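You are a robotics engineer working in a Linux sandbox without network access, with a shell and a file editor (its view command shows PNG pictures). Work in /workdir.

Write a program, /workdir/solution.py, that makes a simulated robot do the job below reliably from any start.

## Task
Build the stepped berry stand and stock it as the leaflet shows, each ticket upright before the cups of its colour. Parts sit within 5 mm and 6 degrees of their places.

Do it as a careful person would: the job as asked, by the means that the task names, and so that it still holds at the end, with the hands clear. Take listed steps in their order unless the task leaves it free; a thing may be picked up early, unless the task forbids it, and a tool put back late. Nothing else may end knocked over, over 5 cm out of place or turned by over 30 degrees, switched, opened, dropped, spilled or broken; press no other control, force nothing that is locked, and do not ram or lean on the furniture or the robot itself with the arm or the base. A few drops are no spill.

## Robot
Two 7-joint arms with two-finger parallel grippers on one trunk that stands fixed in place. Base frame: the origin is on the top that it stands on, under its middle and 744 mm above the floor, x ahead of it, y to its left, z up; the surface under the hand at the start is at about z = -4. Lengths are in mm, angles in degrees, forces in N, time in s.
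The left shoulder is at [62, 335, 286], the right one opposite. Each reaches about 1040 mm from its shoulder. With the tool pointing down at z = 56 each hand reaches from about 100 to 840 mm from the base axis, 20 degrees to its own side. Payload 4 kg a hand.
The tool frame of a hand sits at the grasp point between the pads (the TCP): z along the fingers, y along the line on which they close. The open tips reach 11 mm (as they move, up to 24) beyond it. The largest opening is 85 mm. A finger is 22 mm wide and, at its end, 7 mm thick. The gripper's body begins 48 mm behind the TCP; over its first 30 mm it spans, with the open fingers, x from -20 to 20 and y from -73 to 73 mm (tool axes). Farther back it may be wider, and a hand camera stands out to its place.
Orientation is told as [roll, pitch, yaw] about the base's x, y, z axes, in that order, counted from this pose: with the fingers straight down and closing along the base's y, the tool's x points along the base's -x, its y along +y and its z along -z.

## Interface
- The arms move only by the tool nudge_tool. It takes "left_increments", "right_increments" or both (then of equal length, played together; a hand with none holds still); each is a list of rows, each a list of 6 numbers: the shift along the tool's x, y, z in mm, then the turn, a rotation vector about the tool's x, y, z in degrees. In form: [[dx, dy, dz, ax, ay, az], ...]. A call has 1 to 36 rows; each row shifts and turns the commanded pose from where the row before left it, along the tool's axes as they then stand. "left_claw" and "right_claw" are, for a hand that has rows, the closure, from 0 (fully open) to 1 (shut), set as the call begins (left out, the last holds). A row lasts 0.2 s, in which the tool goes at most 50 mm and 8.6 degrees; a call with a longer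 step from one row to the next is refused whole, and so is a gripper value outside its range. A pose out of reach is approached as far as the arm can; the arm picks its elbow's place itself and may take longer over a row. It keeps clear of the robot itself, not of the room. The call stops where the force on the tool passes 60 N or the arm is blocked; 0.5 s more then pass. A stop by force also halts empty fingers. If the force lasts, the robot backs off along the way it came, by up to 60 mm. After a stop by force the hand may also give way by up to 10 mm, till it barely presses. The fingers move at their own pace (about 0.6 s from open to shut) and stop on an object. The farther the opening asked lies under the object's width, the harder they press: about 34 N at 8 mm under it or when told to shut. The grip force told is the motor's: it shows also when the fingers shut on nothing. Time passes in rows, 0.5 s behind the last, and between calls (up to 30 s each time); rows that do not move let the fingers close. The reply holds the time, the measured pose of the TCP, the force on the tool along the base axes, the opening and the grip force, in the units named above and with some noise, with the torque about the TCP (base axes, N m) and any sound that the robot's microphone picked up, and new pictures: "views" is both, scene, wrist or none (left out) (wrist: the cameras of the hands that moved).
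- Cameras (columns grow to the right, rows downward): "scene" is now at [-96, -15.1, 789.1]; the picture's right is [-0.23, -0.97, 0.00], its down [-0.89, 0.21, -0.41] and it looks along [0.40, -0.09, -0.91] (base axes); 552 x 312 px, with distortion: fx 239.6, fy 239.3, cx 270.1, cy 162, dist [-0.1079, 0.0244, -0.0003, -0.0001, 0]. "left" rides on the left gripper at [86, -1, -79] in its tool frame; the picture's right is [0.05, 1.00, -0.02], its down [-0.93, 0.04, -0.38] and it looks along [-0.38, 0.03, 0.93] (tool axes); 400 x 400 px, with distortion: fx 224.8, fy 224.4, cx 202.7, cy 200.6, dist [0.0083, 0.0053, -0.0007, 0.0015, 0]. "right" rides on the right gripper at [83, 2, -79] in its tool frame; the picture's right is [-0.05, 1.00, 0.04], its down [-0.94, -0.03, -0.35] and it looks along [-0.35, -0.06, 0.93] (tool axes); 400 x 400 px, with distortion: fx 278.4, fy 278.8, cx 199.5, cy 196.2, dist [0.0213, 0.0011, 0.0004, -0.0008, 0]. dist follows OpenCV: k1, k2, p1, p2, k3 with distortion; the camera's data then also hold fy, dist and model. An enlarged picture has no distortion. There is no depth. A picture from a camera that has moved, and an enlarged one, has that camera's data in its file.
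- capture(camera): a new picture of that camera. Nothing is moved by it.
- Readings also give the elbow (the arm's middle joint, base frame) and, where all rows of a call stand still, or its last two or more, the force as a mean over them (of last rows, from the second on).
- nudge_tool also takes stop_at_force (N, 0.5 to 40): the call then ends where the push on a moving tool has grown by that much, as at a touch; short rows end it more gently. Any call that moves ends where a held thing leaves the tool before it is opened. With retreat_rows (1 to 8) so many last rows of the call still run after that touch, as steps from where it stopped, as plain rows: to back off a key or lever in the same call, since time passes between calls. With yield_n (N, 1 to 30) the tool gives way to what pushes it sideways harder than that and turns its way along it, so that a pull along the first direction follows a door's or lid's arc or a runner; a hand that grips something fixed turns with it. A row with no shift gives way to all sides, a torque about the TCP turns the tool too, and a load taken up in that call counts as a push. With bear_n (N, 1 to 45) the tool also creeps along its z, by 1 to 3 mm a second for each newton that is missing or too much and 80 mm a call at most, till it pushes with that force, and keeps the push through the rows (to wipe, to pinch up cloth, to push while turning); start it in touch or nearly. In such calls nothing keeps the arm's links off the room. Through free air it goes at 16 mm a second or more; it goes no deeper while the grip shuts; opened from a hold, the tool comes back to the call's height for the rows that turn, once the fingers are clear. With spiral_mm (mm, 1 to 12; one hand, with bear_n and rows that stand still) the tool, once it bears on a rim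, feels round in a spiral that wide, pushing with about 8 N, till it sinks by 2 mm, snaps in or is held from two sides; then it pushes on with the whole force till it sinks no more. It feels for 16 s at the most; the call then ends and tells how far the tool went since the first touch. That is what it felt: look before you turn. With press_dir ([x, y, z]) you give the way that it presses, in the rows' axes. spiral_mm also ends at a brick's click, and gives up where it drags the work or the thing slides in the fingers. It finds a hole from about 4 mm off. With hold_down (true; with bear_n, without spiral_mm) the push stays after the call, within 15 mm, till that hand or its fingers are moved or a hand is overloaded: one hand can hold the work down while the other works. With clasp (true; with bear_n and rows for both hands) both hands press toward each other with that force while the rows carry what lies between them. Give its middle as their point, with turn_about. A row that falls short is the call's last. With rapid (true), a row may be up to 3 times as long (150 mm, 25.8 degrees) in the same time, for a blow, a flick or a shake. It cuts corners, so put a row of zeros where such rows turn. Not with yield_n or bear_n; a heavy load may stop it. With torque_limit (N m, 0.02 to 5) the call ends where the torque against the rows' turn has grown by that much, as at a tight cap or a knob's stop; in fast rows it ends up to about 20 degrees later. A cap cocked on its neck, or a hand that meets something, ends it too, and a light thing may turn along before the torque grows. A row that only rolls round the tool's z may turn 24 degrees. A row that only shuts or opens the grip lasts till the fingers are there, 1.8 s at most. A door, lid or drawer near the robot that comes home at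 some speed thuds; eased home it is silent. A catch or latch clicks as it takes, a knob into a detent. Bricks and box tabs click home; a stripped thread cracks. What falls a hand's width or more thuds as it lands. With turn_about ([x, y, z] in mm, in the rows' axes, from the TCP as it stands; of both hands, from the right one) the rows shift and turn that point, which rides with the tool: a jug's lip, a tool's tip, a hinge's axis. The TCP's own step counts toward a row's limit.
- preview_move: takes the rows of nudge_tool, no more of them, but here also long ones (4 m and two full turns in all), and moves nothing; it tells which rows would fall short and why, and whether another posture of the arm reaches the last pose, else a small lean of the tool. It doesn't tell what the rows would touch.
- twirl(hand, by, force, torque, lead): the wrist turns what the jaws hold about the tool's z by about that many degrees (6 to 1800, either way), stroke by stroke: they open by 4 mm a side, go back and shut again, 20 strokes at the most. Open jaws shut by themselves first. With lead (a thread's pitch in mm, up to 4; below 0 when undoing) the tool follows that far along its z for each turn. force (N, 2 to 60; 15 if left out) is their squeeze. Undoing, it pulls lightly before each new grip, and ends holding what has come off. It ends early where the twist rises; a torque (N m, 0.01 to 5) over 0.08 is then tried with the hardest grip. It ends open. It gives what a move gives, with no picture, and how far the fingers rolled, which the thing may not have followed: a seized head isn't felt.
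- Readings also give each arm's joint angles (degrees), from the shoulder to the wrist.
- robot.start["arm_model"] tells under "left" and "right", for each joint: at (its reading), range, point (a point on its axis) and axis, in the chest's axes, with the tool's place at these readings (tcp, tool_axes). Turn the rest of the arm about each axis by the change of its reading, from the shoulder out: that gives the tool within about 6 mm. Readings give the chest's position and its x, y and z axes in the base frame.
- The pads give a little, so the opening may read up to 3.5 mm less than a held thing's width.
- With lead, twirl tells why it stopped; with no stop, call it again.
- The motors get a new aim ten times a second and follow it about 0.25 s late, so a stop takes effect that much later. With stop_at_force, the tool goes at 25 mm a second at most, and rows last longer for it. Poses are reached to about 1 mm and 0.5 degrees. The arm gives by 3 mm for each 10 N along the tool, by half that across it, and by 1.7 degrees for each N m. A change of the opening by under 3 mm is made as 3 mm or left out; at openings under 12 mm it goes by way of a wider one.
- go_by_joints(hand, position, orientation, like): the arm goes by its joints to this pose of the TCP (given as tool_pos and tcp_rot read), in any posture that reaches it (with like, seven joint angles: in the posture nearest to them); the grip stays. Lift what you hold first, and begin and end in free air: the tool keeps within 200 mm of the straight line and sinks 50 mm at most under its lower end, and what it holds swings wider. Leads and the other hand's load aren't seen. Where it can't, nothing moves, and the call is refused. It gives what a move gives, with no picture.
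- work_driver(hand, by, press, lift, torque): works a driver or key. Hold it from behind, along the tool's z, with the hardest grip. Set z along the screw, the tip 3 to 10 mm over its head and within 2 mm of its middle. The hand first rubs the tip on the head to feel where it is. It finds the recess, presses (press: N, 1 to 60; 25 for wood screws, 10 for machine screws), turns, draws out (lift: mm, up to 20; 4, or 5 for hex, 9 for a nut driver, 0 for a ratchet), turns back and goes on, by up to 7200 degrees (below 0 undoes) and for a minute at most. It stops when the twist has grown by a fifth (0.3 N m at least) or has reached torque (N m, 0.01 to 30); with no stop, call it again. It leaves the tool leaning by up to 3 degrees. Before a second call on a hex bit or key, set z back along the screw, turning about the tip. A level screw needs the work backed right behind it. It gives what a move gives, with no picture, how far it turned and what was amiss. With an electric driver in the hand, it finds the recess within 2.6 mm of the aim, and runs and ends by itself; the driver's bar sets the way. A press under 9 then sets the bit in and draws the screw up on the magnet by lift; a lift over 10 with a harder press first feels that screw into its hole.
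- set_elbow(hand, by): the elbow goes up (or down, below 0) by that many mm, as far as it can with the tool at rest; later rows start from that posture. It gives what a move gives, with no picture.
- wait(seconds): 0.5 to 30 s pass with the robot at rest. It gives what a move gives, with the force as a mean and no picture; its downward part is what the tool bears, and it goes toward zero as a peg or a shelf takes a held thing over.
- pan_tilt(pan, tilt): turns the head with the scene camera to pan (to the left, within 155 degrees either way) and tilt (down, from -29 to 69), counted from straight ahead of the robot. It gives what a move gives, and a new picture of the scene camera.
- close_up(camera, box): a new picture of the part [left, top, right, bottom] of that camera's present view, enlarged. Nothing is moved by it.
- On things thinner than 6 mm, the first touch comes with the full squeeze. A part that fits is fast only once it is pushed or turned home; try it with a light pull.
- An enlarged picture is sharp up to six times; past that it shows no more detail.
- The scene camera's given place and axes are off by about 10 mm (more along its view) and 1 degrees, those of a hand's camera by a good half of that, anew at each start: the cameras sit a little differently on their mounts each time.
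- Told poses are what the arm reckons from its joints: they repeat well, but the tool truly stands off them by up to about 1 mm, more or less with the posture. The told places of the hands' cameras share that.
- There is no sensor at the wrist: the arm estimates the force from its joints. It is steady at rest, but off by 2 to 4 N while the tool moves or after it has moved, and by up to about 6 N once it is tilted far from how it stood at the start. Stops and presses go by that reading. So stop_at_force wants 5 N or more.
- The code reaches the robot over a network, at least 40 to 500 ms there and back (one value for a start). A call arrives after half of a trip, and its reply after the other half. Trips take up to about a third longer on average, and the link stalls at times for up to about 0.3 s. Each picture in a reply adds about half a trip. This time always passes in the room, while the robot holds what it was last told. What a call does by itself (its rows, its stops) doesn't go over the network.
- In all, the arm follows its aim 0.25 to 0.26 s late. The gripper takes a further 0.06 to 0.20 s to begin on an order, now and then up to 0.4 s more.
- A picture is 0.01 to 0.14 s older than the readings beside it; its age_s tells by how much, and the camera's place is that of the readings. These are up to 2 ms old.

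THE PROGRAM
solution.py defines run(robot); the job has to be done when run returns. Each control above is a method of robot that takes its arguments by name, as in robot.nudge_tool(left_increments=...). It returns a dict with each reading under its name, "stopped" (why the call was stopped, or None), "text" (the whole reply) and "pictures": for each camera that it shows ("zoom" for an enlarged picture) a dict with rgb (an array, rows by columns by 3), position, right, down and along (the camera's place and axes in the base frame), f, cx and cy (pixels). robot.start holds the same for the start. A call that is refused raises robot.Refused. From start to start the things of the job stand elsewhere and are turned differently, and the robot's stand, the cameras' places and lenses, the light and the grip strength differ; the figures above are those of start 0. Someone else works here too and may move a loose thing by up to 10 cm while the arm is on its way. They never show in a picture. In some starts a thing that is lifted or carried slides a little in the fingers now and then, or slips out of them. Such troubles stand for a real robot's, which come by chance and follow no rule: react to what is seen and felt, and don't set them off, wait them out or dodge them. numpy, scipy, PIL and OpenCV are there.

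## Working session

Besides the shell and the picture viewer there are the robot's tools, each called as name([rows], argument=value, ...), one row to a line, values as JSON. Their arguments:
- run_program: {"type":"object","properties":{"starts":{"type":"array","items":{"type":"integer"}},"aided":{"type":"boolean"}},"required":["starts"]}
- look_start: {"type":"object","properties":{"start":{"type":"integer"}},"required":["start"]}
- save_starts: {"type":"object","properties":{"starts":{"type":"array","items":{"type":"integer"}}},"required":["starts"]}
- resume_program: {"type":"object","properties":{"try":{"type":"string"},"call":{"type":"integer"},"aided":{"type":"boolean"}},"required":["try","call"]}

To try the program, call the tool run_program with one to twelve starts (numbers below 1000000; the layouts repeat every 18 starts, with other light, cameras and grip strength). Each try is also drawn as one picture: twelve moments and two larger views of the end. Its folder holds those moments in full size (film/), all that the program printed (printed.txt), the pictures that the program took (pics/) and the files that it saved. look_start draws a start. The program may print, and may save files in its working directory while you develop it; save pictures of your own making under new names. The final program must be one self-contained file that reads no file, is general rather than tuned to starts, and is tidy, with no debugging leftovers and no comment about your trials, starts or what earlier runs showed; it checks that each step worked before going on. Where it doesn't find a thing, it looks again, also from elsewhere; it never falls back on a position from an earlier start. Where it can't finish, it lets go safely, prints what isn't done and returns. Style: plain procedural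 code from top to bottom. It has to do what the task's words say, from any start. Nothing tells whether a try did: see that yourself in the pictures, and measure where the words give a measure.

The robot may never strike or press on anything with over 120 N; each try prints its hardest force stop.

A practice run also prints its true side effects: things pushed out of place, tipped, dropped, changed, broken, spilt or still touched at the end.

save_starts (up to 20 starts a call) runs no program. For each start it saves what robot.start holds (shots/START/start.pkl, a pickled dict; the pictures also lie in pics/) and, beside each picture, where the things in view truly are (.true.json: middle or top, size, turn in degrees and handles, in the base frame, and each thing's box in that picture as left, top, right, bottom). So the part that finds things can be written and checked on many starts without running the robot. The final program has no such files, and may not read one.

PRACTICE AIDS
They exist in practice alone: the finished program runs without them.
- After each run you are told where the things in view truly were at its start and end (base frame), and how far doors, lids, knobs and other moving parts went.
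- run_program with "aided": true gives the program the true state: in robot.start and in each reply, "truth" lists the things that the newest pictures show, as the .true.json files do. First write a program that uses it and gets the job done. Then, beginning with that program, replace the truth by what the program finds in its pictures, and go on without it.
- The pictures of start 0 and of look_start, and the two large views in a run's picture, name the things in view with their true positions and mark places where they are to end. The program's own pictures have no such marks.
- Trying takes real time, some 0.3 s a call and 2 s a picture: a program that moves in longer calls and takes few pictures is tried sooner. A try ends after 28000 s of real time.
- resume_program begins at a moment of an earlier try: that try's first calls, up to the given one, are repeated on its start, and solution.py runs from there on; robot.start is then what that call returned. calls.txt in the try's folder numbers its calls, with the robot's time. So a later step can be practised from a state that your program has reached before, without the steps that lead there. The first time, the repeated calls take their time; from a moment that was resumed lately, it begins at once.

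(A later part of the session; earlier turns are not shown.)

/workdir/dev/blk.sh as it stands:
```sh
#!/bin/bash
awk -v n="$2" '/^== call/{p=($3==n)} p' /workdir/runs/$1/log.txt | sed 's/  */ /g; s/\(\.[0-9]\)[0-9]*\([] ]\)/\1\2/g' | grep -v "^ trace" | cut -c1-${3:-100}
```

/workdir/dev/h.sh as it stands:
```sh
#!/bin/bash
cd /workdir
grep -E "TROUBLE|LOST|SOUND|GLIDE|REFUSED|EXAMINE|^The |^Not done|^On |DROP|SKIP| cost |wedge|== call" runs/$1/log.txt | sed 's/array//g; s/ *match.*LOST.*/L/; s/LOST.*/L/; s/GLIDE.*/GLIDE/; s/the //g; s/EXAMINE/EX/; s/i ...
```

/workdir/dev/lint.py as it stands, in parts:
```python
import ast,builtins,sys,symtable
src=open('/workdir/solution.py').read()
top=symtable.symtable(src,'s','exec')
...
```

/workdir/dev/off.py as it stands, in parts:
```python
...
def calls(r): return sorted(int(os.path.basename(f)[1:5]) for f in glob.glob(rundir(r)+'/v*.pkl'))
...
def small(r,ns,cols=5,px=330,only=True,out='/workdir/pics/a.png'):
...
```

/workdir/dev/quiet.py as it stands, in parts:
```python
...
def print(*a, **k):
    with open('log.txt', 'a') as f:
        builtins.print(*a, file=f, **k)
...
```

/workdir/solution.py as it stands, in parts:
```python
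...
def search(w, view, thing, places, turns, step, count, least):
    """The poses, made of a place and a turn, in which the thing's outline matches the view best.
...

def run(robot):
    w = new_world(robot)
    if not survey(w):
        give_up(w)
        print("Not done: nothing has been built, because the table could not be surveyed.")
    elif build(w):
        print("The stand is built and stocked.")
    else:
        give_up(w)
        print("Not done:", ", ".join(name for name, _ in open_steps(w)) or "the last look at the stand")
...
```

```bash
cd /workdir && awk '/^== call/{p=($3==427)} p' runs/061_start114/log.txt | cut -c1-200; python3 -c "
exec(open('dev/off.py').read())
r='061_start114'; C=calls(r); L=[c for c in C if 452<c<=756]; print(L)
small(r,L[:5])"; dev/h.sh 061_start120 | cut -c1-210 | grep -E "DROP|T:|EX|SKIP" | awk '{k=$0; sub(/^@ [0-9]*/,"",k); if(k!=p) print; p=k}' | sed 's/ cost [0-9]*//g' | head -70
```

```text
== call 427 clock 829.1 cpu 46
  SEEK red cup scene (array([301.91, -24.23,  52.9 ]), 1) 0.88
  EXAMINE red cup (array([269.4 , -21.31, 105.46]), 1) 0.77
red cup left cost 3.0 lean 24 [269.47 -21.73  72.57]
  loose [-0.3  -0.36  0.02 -0.  ] 0.69
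  loose [-0.41 -0.31  0.03 -0.  ] 0.66
  loose [ 0.05 -0.16  0.06 -0.  ] 0.64
  trace 0.45 -0.42 0/-0.4/0.6 1/-0.4/0.2 0/-0.4/0.7 2/-0.1/1.4 4/-0.1/1.4 6/0.3/3.0 7/0.3/3.5 9/0.6/4.4 10/0.6/4.5 12/0.6/5.9
  slid 20.6  wedge 3.0 1.9 5.9 True
  loose [-1.2  -1.42  0.03 -0.  ] 0.61
  loose [ 0.36 -0.18  0.05 -0.  ] 0.59
  trace -0.21 -0.41 -0/-0.4/0.1 0/-0.4/0.4 1/-0.1/1.0 3/-0.1/2.3 5/-0.1/2.4 5/0.3/3.1 7/0.3/3.6 10/0.6/5.2 10/0.6/4.8 12/0.6/6.0
  slid 20.2  wedge 2.3 1.9 6.0 True
TROUBLE: the fingers did not get hold of the red cup.
[455, 459, 461, 522, 524, 547, 550, 553, 560, 568, 570, 602, 604, 632, 634, 666, 668, 677, 681, 682, 684, 688, 692, 696, 716, 718, 737, 739, 741, 745, 746, 748, 752, 756]
@ 156|red cup left lean 24 [ 258 -155 -7]| slid 3 wedge 3 2 3 False|DROP red cup [320 30 155]|L|T:red cup slipped out.|
@ 220| EX red cup (([285.27, 75.13, 63]), 86) 0.65|red cup right lean 62 [317 67 61]|T:red cup notwhere.|
@ 241|red cup right lean 54 [310 74 61]|T:red cup notwhere.|
@ 249|red cup right lean 62 [313 68 61]| slid 18 wedge 3 1 5 True| slid 2 wedge 2 2 0 False|T:fingers did not get hold of red cup.|
@ 395|red cup right lean 54 [317 72 61]|T:red cup notwhere.|
@ 403|red cup right lean 62 [325 66 61]|T:red cup notwhere.|
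@ 449|red cup right lean 54 [315 72 61]|T:red cup notwhere.|
@ 473|red cup right lean 72 [319 65 61]|T:there is no clear way for right arm.|
@ 479|red cup right lean 38 [319 65 61]| slid 2 wedge 3 3 0 False| slid 3 wedge 4 4 0 False|T:fingers did not get hold of red cup.|
@ 597|red cup right lean 54 [320 65 61 ]|T:red cup notwhere.|
@ 619|red cup right lean 54 [318 55 61]| slid 2 wedge 4 4 0 False| slid 2 wedge 5 5 0 False|T:fingers did not get hold of red cup.|
@ 738|red cup right lean 54 [318 54 61]|T:red cup notwhere.|
@ 747|red cup right lean 54 [326 58 61]|T:red cup notwhere.|
@ 768|red cup left lean 28 [334 60 61]|T:red cup notwhere.|SKIP red cup|
@ 781|red cup right lean 62 [320 56 61]| red cup 0.0T:red cup notwhere.|
@ 839| EX red cup (([287.56, 73.86, 14]), 82) 0.4| EX red cup (([293.46, 68.62, 26]), 0) 0.44| EX red cup (([289.84, 65 , 65]), 90) 0.48| EX red cup (([307 , 73.19, 17]), 121) 0.6|red cup left lean 24 [ 
@ 1136|blue cup left lean 24 [518 -68 -7]| slid 3 wedge 3 2 4 False| GLIDE|T:stopped in row 4 (left hand): held thing left tool; commanded pose is now measured one.|
@ 1271|L|T:blue cup slipped out.|
@ 1298| EX blue cup (([376.69, 285.84, 14]), 82) 0.84|blue cup right lean 51 [406 299 9]| slid 2 wedge 3 2 1 False|L|T:blue cup slipped out.|
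@ 1398| [1401] SOUND ['heard: thud, thud']| EX blue cup (([ 581.85, -591.02, 14 ]), 82) 0.79|blue cup right lean 38 [ 570 -622 9]| slid 1 wedge 3 2 2 False|L|T:blue cup slipped out.|
@ 1531| [1534] SOUND ['heard: thud, thud']| EX blue cup (([ 414.19, -452.91, 14]), 82) 0.71|blue cup left lean 30 [ 447 -454 9]| green cup 0.69T:green cup has been moved.|
@ 1565|blue cup left lean 30 [ 449 -454 10]| slid 2 wedge 3 3 3 False|L|T:blue cup slipped out.|
@ 1638| [1640] SOUND ['heard: thud']| EX blue cup (([323.59, 410.75, 14]), 82) 0.8|blue cup right lean 51 [300 434 9]| slid 1 wedge 3 3 3 False|T:blue cup is not in its seat.|
@ 1765| EX blue cup (([270.24, -11.95, 14]), 82) 0.92|blue cup right lean 24 [ 484 -136 -7]| red ticket 0.0T:red ticket has been moved.|
@ 1783| red ticket 0.81blue cup right lean 24 [ 288 -390 -7]| slid 2 wedge 3 2 3 False| GLIDE|T:stopped in row 4 (right hand): held thing left tool; commanded pose is now measured one.|
@ 1851|blue cup left lean 24 [ 270 -180 -7]| slid 2 wedge 3 3 3 False|L|T:blue cup slipped out.|
@ 1956| [1958] SOUND ['heard: thud, thud']| EX blue cup (([270.39, -2.38, 68 ]), 120) 0.63|blue cup left lean 52 [297 7 84]| slid 17 wedge 3 3 4 True| blue cup 0.0T:blue cup notwhere.|
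@ 2049| EX blue cup (([272.29, -0.53, 64]), 104) 0.71|blue cup left lean 80 [299 18 72]|T:there is no clear way for left arm.|
@ 2066|blue cup left lean 64 [299 18 72]| slid 3 wedge 3 2 2 False|L|T:blue cup slipped out.|
@ 2179| [2183] SOUND ['heard: thud']| EX blue cup (([510.08, 330.33, 14]), 82) 0.79|blue cup right lean 43 [542 325 10]| blue cup 0.5T:blue cup notwhere.|SKIP blue cup|
@ 2280| EX blue cup (([510.08, 330.31, 14]), 82) 0.79|blue cup right lean 43 [542 325 10 ]| slid 3 wedge 3 3 2 False|T:blue cup is not in its seat.|
@ 2445| EX blue cup (([348.61, 42.47, 106]), 15) 0.7|blue cup left lean 26 [349 51 74]|T:met blue cup.|
@ 2510|blue cup right lean 26 [349 52 74]|T:met blue cup.|
@ 2546|blue cup right lean 31 [348 51 74]|T:met blue cup.|
@ 2600|blue cup left lean 37 [349 51 74 ]|T:met blue cup.|
@ 2659|blue cup right lean 26 [348 53 74]| slid 8 wedge 3 2 5 True| blue cup 0.0T:blue cup notwhere.|
@ 2751| EX blue cup (([347.85, 53.14, 98]), 68) 0.79|blue cup left lean 28 [355 83 86]| slid 3 wedge 2 2 3 False|L|T:blue cup slipped out.|
@ 2829| [2833] SOUND ['heard: thud, thud, thud']| [2834] SOUND ['heard: thud']|The red cup has left its seat.|The red cup has left its seat.| EX red cup (([413.25, 129.76, 78 ]), 1) 0.48| EX red cup (([451.41, 
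@ 2955| plinth 0.28T:stand was not found again.|
@ 3001|red cup right lean 36 [425 149 117 ]| slid 2 wedge 3 3 3 False|T:red cup is not in its seat.|
@ 3088| EX red cup (([302.24, 87 , 59]), 86) 0.36| EX red cup (([441.56, 138.45, 137]), 17) 0.72|red cup left lean 35 [432 140 105]| slid 4 wedge 3 2 5 False| red cup 0.0T:red cup notwhere.|
@ 3210| EX red cup (([427.05, 137.74, 129]), 68) 0.8|red cup left lean 29 [396 140 116]| red cup 0.0T:red cup notwhere.|
@ 3227| EX red cup (([427.08, 138.05, 129 ]), 69) 0.78|red cup left lean 29 [396 141 117]| slid 2 wedge 3 3 3 False|
@ 3374|blue cup left lean 24 [ 483 -136 -7]| red ticket 0.0T:red ticket has been moved.|
@ 3379| red ticket 0.83blue cup right lean 24 [ 484 -135 -7]| red ticket 0.0T:red ticket has been moved.|
@ 3388| red ticket 0.8blue cup left lean 24 [ 483 -136 -7]| red ticket 0.0T:red ticket has been moved.|
@ 3397| red ticket 0.81blue cup left lean 24 [ 485 -135 -7]| red ticket 0.52T:red ticket has been moved.|
@ 3419| red ticket 0.8blue cup left lean 24 [ 484 -135 -7]| red ticket 0.0T:red ticket has been moved.|
@ 3620|green cup left lean 24 [106 -22 -7]| slid 2 wedge 3 2 3 False|DROP green cup [110 -23 118]|L|T:green cup slipped out.|
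@ 3695| EX green cup (([103.07, -21.49, 26]), 0) 0.73|green cup right lean 24 [103 -21 -7]| slid 3 wedge 3 2 3 False|
@ 3892|red ticket right lean 12 [ 363 -213 -3]| red ticket 0.57T:red ticket notwhere.|
@ 3897| red ticket 0.81red ticket right lean 12 [ 363 -213 -3]|T:red ticket notwhere.|
@ 3906|red ticket left lean 24 [ 353 -212 -3]|T:fingers did not get hold of red ticket.|
@ 3923|red ticket right lean 12 [ 356 -207 -3]| red ticket 0.56T:red ticket notwhere.|
@ 3950| red ticket 0.81red ticket right lean 12 [ 363 -213 -3]|T:red ticket notwhere.|
@ 3959|red ticket left lean 12 [ 357 -208 -3]|T:red ticket notwhere.|
@ 3971|red ticket left lean 24 [ 352 -222 -3]|T:red ticket notwhere.|
@ 3992|red ticket left lean 24 [ 354 -212 -3]|T:fingers did not get hold of red ticket.|
@ 4009|red ticket right lean 12 [ 354 -218 -3]|T:red ticket notwhere.|
@ 4017|red ticket right lean 12 [ 355 -209 -3 ]| red ticket 0.81T:red ticket notwhere.|
@ 4038|red ticket left lean 24 [ 379 -223 -3]| red ticket 0.56T:red ticket notwhere.|
@ 4046| red ticket 0.8red ticket right lean 12 [ 353 -211 -3]| red ticket 0.52T:red ticket notwhere.|
@ 4059| red ticket 0.8red ticket left lean 12 [ 353 -211 -3]|T:fingers did not get hold of red ticket.|
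@ 4090|red ticket left lean 12 [ 355 -214 -3]| red ticket 0.53T:red ticket notwhere.|SKIP red ticket|
@ 4109| red ticket 0.81blue ticket right lean 12 [ 385 -339 -3]|DROP blue ticket [ 398 -268 124]|L|T:blue ticket slipped out.|
@ 4133| EX blue ticket (([ 32 , -40.66, 70]), 0) 0.64| EX blue ticket (([ 61.57, -1.43, 102]), 85) 0.59| EX blue ticket (([ 349.23, -294 , -5]), 90) 0.73|T:blue ticket had to be pushed into open.|
@ 4187| EX blue ticket (([ 366.18, -283.65, -5]), 90) 0.71| EX blue ticket (([ 351.05, -277 , -5]), 90) 0.73|T:no blue ticket can be taken to its seat.|
@ 4214|T:no blue ticket can be taken to its seat.|
@ 4291|T:no blue ticket can be taken to its seat.|SKIP blue ticket|
```

View /workdir/pics/a.png

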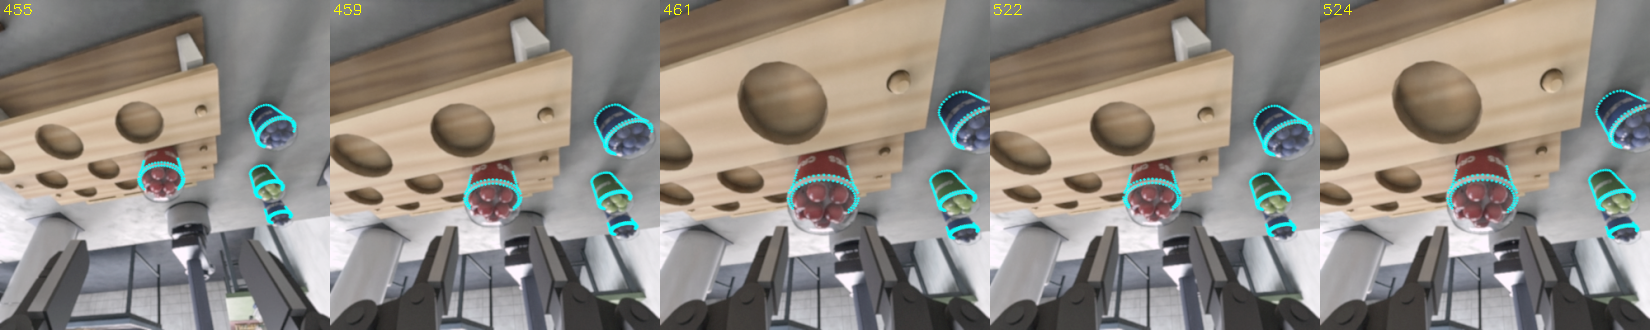

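```bash
cd /workdir && cat > /tmp/t7.py <<'E'
import glob,re
for f in sorted(glob.glob('runs/0[2-5]*/log.txt')):
    sol=open(f.replace('log.txt','solution.py')).read()
    if sol.count('def run(')>1: continue
    B=open(f).read().split('== call ')[1:]; first=set()
    for i,b in enumerate(B):
        if re.search('slipped out|left the tool',b):
            m=re.findall(r'^(\w+ cup|\w+ ticket) \w+ cost.*lean (\d+) \[(.*)\]',b,re.M)
            if not m or m[-1][0] in first: continue
            first.add(m[-1][0])
            st=re.search(r'\] (\w+) stopped: [^\n]*left the tool',b)
            ex=re.search(r'EXAMINE.*',''.join(B[i+1:i+3]))
            held=re.findall(r'held \[.*\] ([\d.]+) ([\d.]+)',b)
            print(f[5:-8],b.split()[0],m[-1][0],[round(float(x)) for x in m[-1][2].split()][:2],st and st[1],len(held),held[-1:] ,ex and re.sub(r'\s+|array','',ex[0][8:]).split('(',1)[-1][:40])
E
python3 /tmp/t7.py
```

```text
020_start8 390 blue cup [110, 93] nudge_tool 5 [('40.5', '0.1')] None
021_start10 292 red cup [517, -463] nudge_tool 11 [('45.6', '1.2')] None
021_start10 460 green cup [570, -119] nudge_tool 5 [('47.3', '1.0')] None
021_start13 278 red cup [119, -199] nudge_tool 7 [('41.8', '0.0')] None
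021_start14 299 red cup [175, -92] nudge_tool 6 [('43.1', '0.0')] None
023_start15 1482 green ticket [322, 115] None 0 [] ([331.81,109.38,-4.78]),96)0.83
035_start73 600 red cup [232, -89] nudge_tool 4 [('44.4', '0.5')] ([107.97,60.39,11.71]),82)0.86
035_start78 870 green ticket [403, -328] go_by_joints 1 [('4.0', '50.4')] ([-57.43,-197.33,-1.55]),90)1.0
035_start79 247 red cup [352, -293] nudge_tool 1 [('48.9', '0.5')] None
043_start79 736 green cup [153, -368] None 2 [('48.3', '0.8')] ([577.93,-82.12,14.62]),82)0.77
057_start115 1041 blue ticket [427, -432] nudge_tool 0 [] ([404.81,-414.88,9.29]),88)0.94
057_start119 499 green cup [129, -223] nudge_tool 5 [('43.9', '1.4')] None
057_start125 396 blue cup [285, -203] nudge_tool 0 [] None
057_start125 596 green cup [136, -166] nudge_tool 1 [('46.4', '0.0')] None
```

```bash
cd /workdir && for a in "125 1100" "120 1298" "120 1398" "120 1565"; do set -- $a; awk -v n=$2 '/^== call/{p=($3==n)} p' runs/061_start$1/log.txt | grep -E "trace|match|stopped" | sed 's/  */ /g; s/\(\.[0-9]\)[0-9]*\([] ]\)/\1\2/g' | cut -c1-250 | sed 's/stopped.*//'; echo; done; python3 -c "
exec(open('dev/off.py').read())
L=[]
for r,a,b,k in (('061_start125',1100,1212,slice(1,6)),('061_start120',1298,1398,slice(-6,-1)),('061_start120',1398,1531,slice(-6,-1))):
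    x=[c for c in calls(r) if a<c<=b]; L+=[(r,c) for c in x[k]]
small(r,L)"
```

```text
 trace 0.3 -0.3 -0/-0.4/0.0 0/-0.4/0.1 0/-0.4/0.0 -1/-0.4/0.0 -1/-0.4/0.0 0/0.0/0.7 -0/0.0/0.5 1/0.0/0.8 3/0.4/2.0 -1/0.0/0.2 1/0.0/0.9 1/0.0/1.0 2/0.0/1.1 1/0.0/1.1 -1/-0.4/0.3
 match 0.7 held [ 1.8 -0.8 1.7 0. 0. -0. ] 46.8 0.4

 trace 0.2 -0.2 0/-0.3/0.1 1/-0.3/0.1 2/-0.3/0.1 2/-0.3/0.0 3/-0.3/0.3 3/-0.3/0.5 4/-0.3/1.3 5/0.1/1.4 6/0.1/2.0 6/0.1/2.2 4/-0.3/2.4 5/0.1/2.2 4/-0.3/1.7 4/0.1/1.9 5/0.1/1.6 4/0.1/1.8 4/-0.3/1.5 4/0.1/1.7 4/-0.3/1.4
 match 0.8 held [-0.0 -0.0 -0.0 -0.0 0.4 0.0] 44.8 1.6
 match 0.8 held [ 0.0 0.0 0.0 0.0 -0.4 -0.0] 44.8 1.4
 match 0.5 held [-0.1 0. -0.0 0. 1. 0. ] 44.8 1.5
 match 0.16LOST [('cranberry cup', [290.0, 64.0, 65.0], 99), ('blueberry cup', [283.0, 65.0, 117.0], 3)]

 trace 0.0 -0.0 0/-0.1/0.1 1/-0.1/0.0 0/-0.1/0.1 -0/-0.1/0.0 -0/-0.1/0.1 1/-0.1/0.1 2/-0.1/0.7 3/0.3/1.5 4/0.3/2.6 3/0.3/1.9 4/0.3/2.3 4/0.3/2.7 4/0.3/2.2 4/0.3/3.1 4/0.3/2.8 4/0.3/2.8 5/0.7/2.3
 match 0.9 held [-0.1 0.1 0.4 -0.0 -0.4 0.1] 44.8 2.4
 match 0.7 held [-0.0 0.0 -0.0 0.0 0.4 -0.1] 44.8 2.7
 match 0.6 held [-0.1 -0.1 -0.4 -0.0 2. -0.0] 44.8 2.4
 match 0.19LOST [('cranberry cup', [290.0, 64.0, 65.0], 99), ('cranberry ticket', [370.0, -219.0, -5.0], 90), ('blueberry cup', [284.0, 64.0, 117.0], 3), ('blueberry ticket', [385.0, -340.0, 17.0], 4)]

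 trace 0.2 -0.3 -0/-0.3/0.0 0/-0.3/0.1 0/-0.3/0.0 1/-0.3/0.0 1/-0.3/0.2 1/0.1/0.6 2/0.1/0.9 2/0.1/0.6 3/0.1/1.3 4/0.5/2.6 4/0.5/2.4 4/0.5/3.6 5/0.5/3.0 5/0.5/3.5 5/0.5/3.8 5/0.5/3.2 5/0.5/3.0 5/0.5/3.1
 match 0.9 held [ 0. 0. 0. 0. -0. 0.] 44.8 2.4
 match 0.8 held [-0.1 -0.1 0.4 0. -0. -0. ] 44.8 2.1
 match 0.6 held [0.7 0.1 0.0 0.0 1.5 0.0] 44.8 2.0
 match 0.13LOST [('cranberry cup', [290.0, 64.0, 65.0], 100), ('cranberry ticket', [370.0, -219.0, -5.0], 90), ('blueberry cup', [281.0, 63.0, 117.0], 5)]
```

View /workdir/pics/a.png

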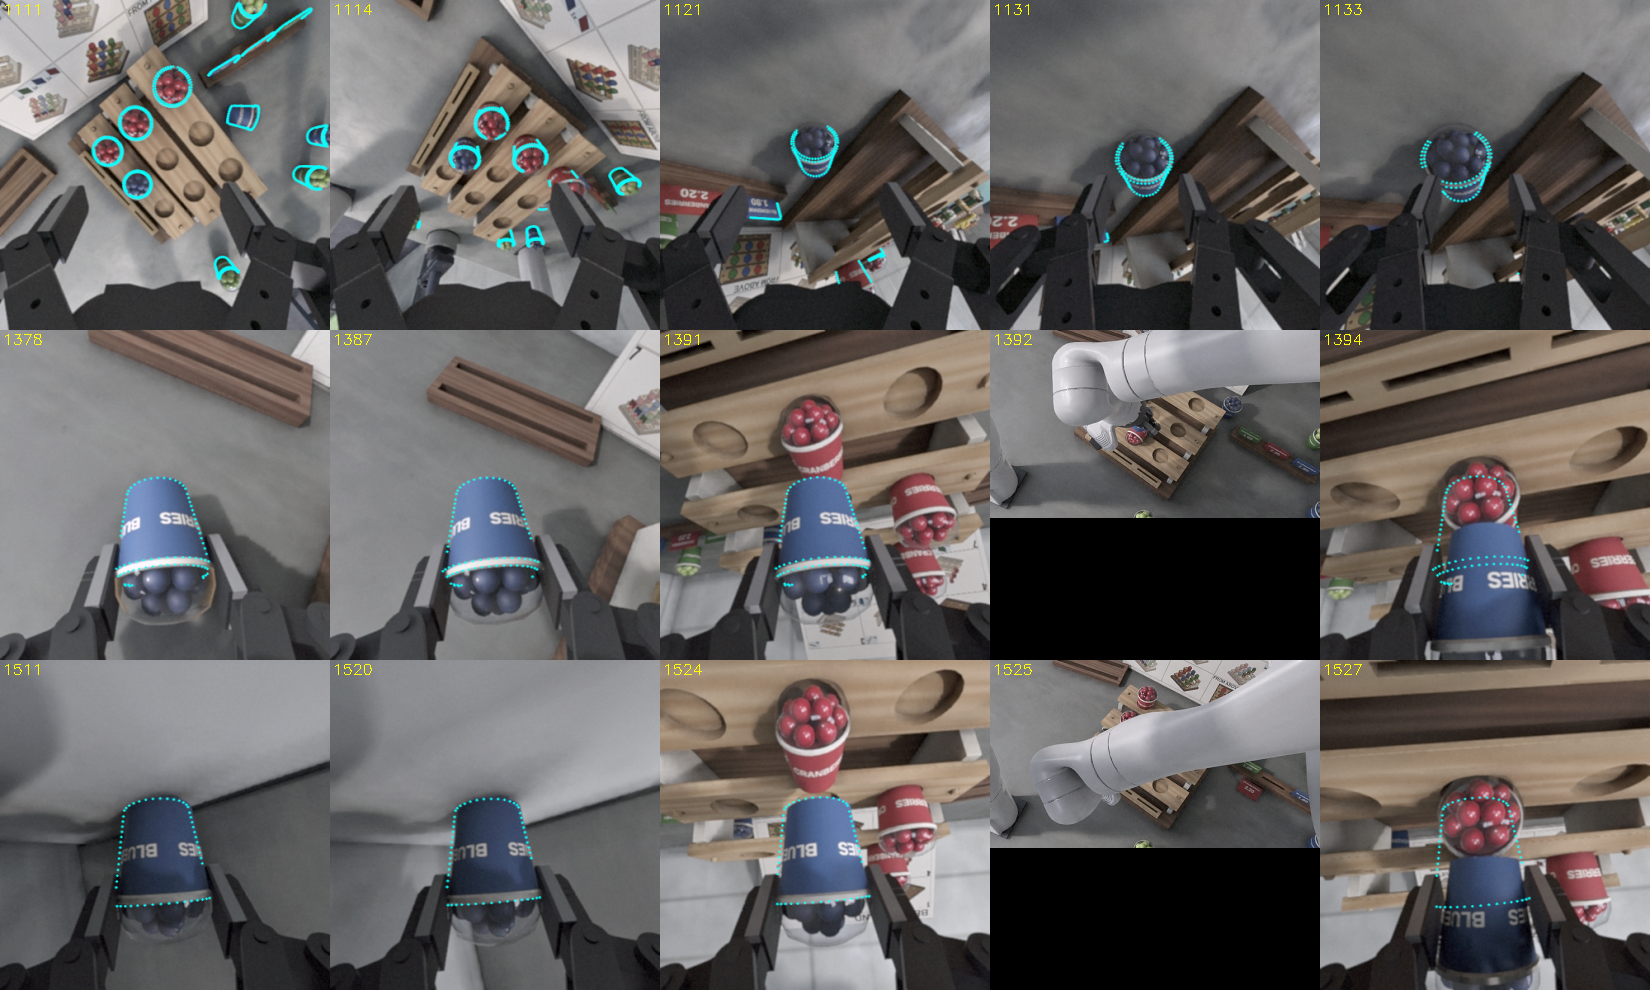

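```bash
cd /workdir && dev/blk.sh 061_start125 2184 | head -24; dev/blk.sh 061_start110 2859 | tail -22; python3 -c "
exec(open('dev/off.py').read())
L=[]
for r,a,b,k in (('061_start125',2184,2315,slice(-5,None)),('061_start110',2859,3062,slice(-5,None)),('061_start120',4133,4187,slice(-4,-1)),('061_start110',3268,3299,slice(-3,-1))):
    x=[c for c in calls(r) if a<c<=b]; L+=[(r,c) for c in x[k]]
small(r,L)"
```

```text
== call 2184 clock 3208.2 cpu 126
 stand [-1. 0.0 -0.5 0.0] 0.66
 stand [ 0.1 -0.3 0.3 -0.0] 0.76
 stand [-0.0 -0.4 -0.3 -0.0] 0.71
 seat red cup [ 1.7 0.4 -0.6 0.0 0.2 0. ] 0.8 184
 seat green cup [ 0.1 1.0 0.2 0.0 -0.3 0. ] 0.6 210
 seat blue cup [ 1.7 0.2 -0.5 -0.4 -0.4 0.0] 0.8 189
 seat red cup [-0.9 -1.2 -0.9 0.3 0.4 -0. ] 0.7 242
 seat green cup [ 0.9 1.9 0.5 0.5 -0.5 -0.0] 0.7 218
 seat blue cup [ 0.5 -0.2 -0.2 -0.1 -0.1 -0.0] 0.8 195
 seat red cup [-0.2 -1.3 -1.2 -0.4 0.1 0.0] 0.8 237
 seat green cup [-0.5 -0.6 -0.5 0.6 0.5 -0.0] 0.7 224
 seat blue cup [-0.6 -0.3 -0.8 0.4 0.2 -0.0] 0.8 269
 seat red ticket [-0.8 2.1 0.9 -1.7 -0. -0.5] 0.8 111
 SEEK blue ticket scene (array([ 346.43, -130.81, 7.2]), 99) 1.0
 EXAMINE blue ticket (array([ 363.66, -138.37, 7.4]), 85) 1.0
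blue ticket right cost 52.8 lean 44 [ 375. -143.5 8.5]
 loose [ 0.6 -0.0 0.0 0.0] 1.0
 loose [-0.1 0.1 -0.1 0.0] 1.0
 loose [ 0.0 0.0 -0.1 -0.0] 1.0
 grip 0.1 2.1
 board 0.7 SLID 0.8 held [ 9.2 0.4 -2.1 0.1 -14.1 -0.2] 59.5 1.4
TROUBLE: the blue ticket cannot be set down as it is held.
 board 1.0 held [-0.1 -0.4 -0.0 0.0 -0.0 0.0] 56.4 4.2
 LEAN 38.76082268503653
red ticket left cost 52.4 lean 9 [594.6 310.8 -4.6]
 loose [ 0.3 -0.4 0.3 -1.3] 1.0
 loose [ 0.1 -0.1 0.0 -0.1 ] 0.98
 loose [ 0.4 -0.1 0.0 -0.7] 0.91
 grip 0.3 4.5
 board 0.6 held [ 0.2 0.0 0.1 0.0 -0.0 -0.0] 56.0 3.0
 board 0.4 SLID 0.6 held [-0.6 -0.0 1.1 0.0 -2.2 -0.0] 56.0 3.7
 watch [ 0.3 -0.3 0.1] 0.7 356
 stand [ 0.3 0.6 -0.3 0.0] 0.75
 board 0.5 SLID 0.7 held [ 7.7 0.0 -5.1 -0.0 -5.7 -0.0] 56.0 3.5
 stand [ 0.3 0.8 -0.0 -0.0] 0.66
 board 0.0 SLID 0.5 held [-7.4 0.2 -3.9 0.0 13.0 -0.0] 56.4 6.3
 in [ 0.1 3.2 10.3 12.9 0.1 0.3]
 board 0.4 held [-0.0 0.3 -0.0 0.0 0. -0.0] 56.4 5.6
 stand [-0.0 0.9 -0.2 -0.1 ] 0.71
 board 0.2 SLID 0.5 held [-0.2 0.2 -1.8 -0.0 0.5 0.0] 56.8 6.3
 in [-0.4 -0.1 6.7 0.1 0.3 0.5]
 stand [ 0.0 0.3 -0.1 0.0] 0.53
 seat red ticket [ 0.5 0.1 0.0 0.0 -0.0 0.0] 0.1 60
TROUBLE: the red ticket is not in its seat.
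```

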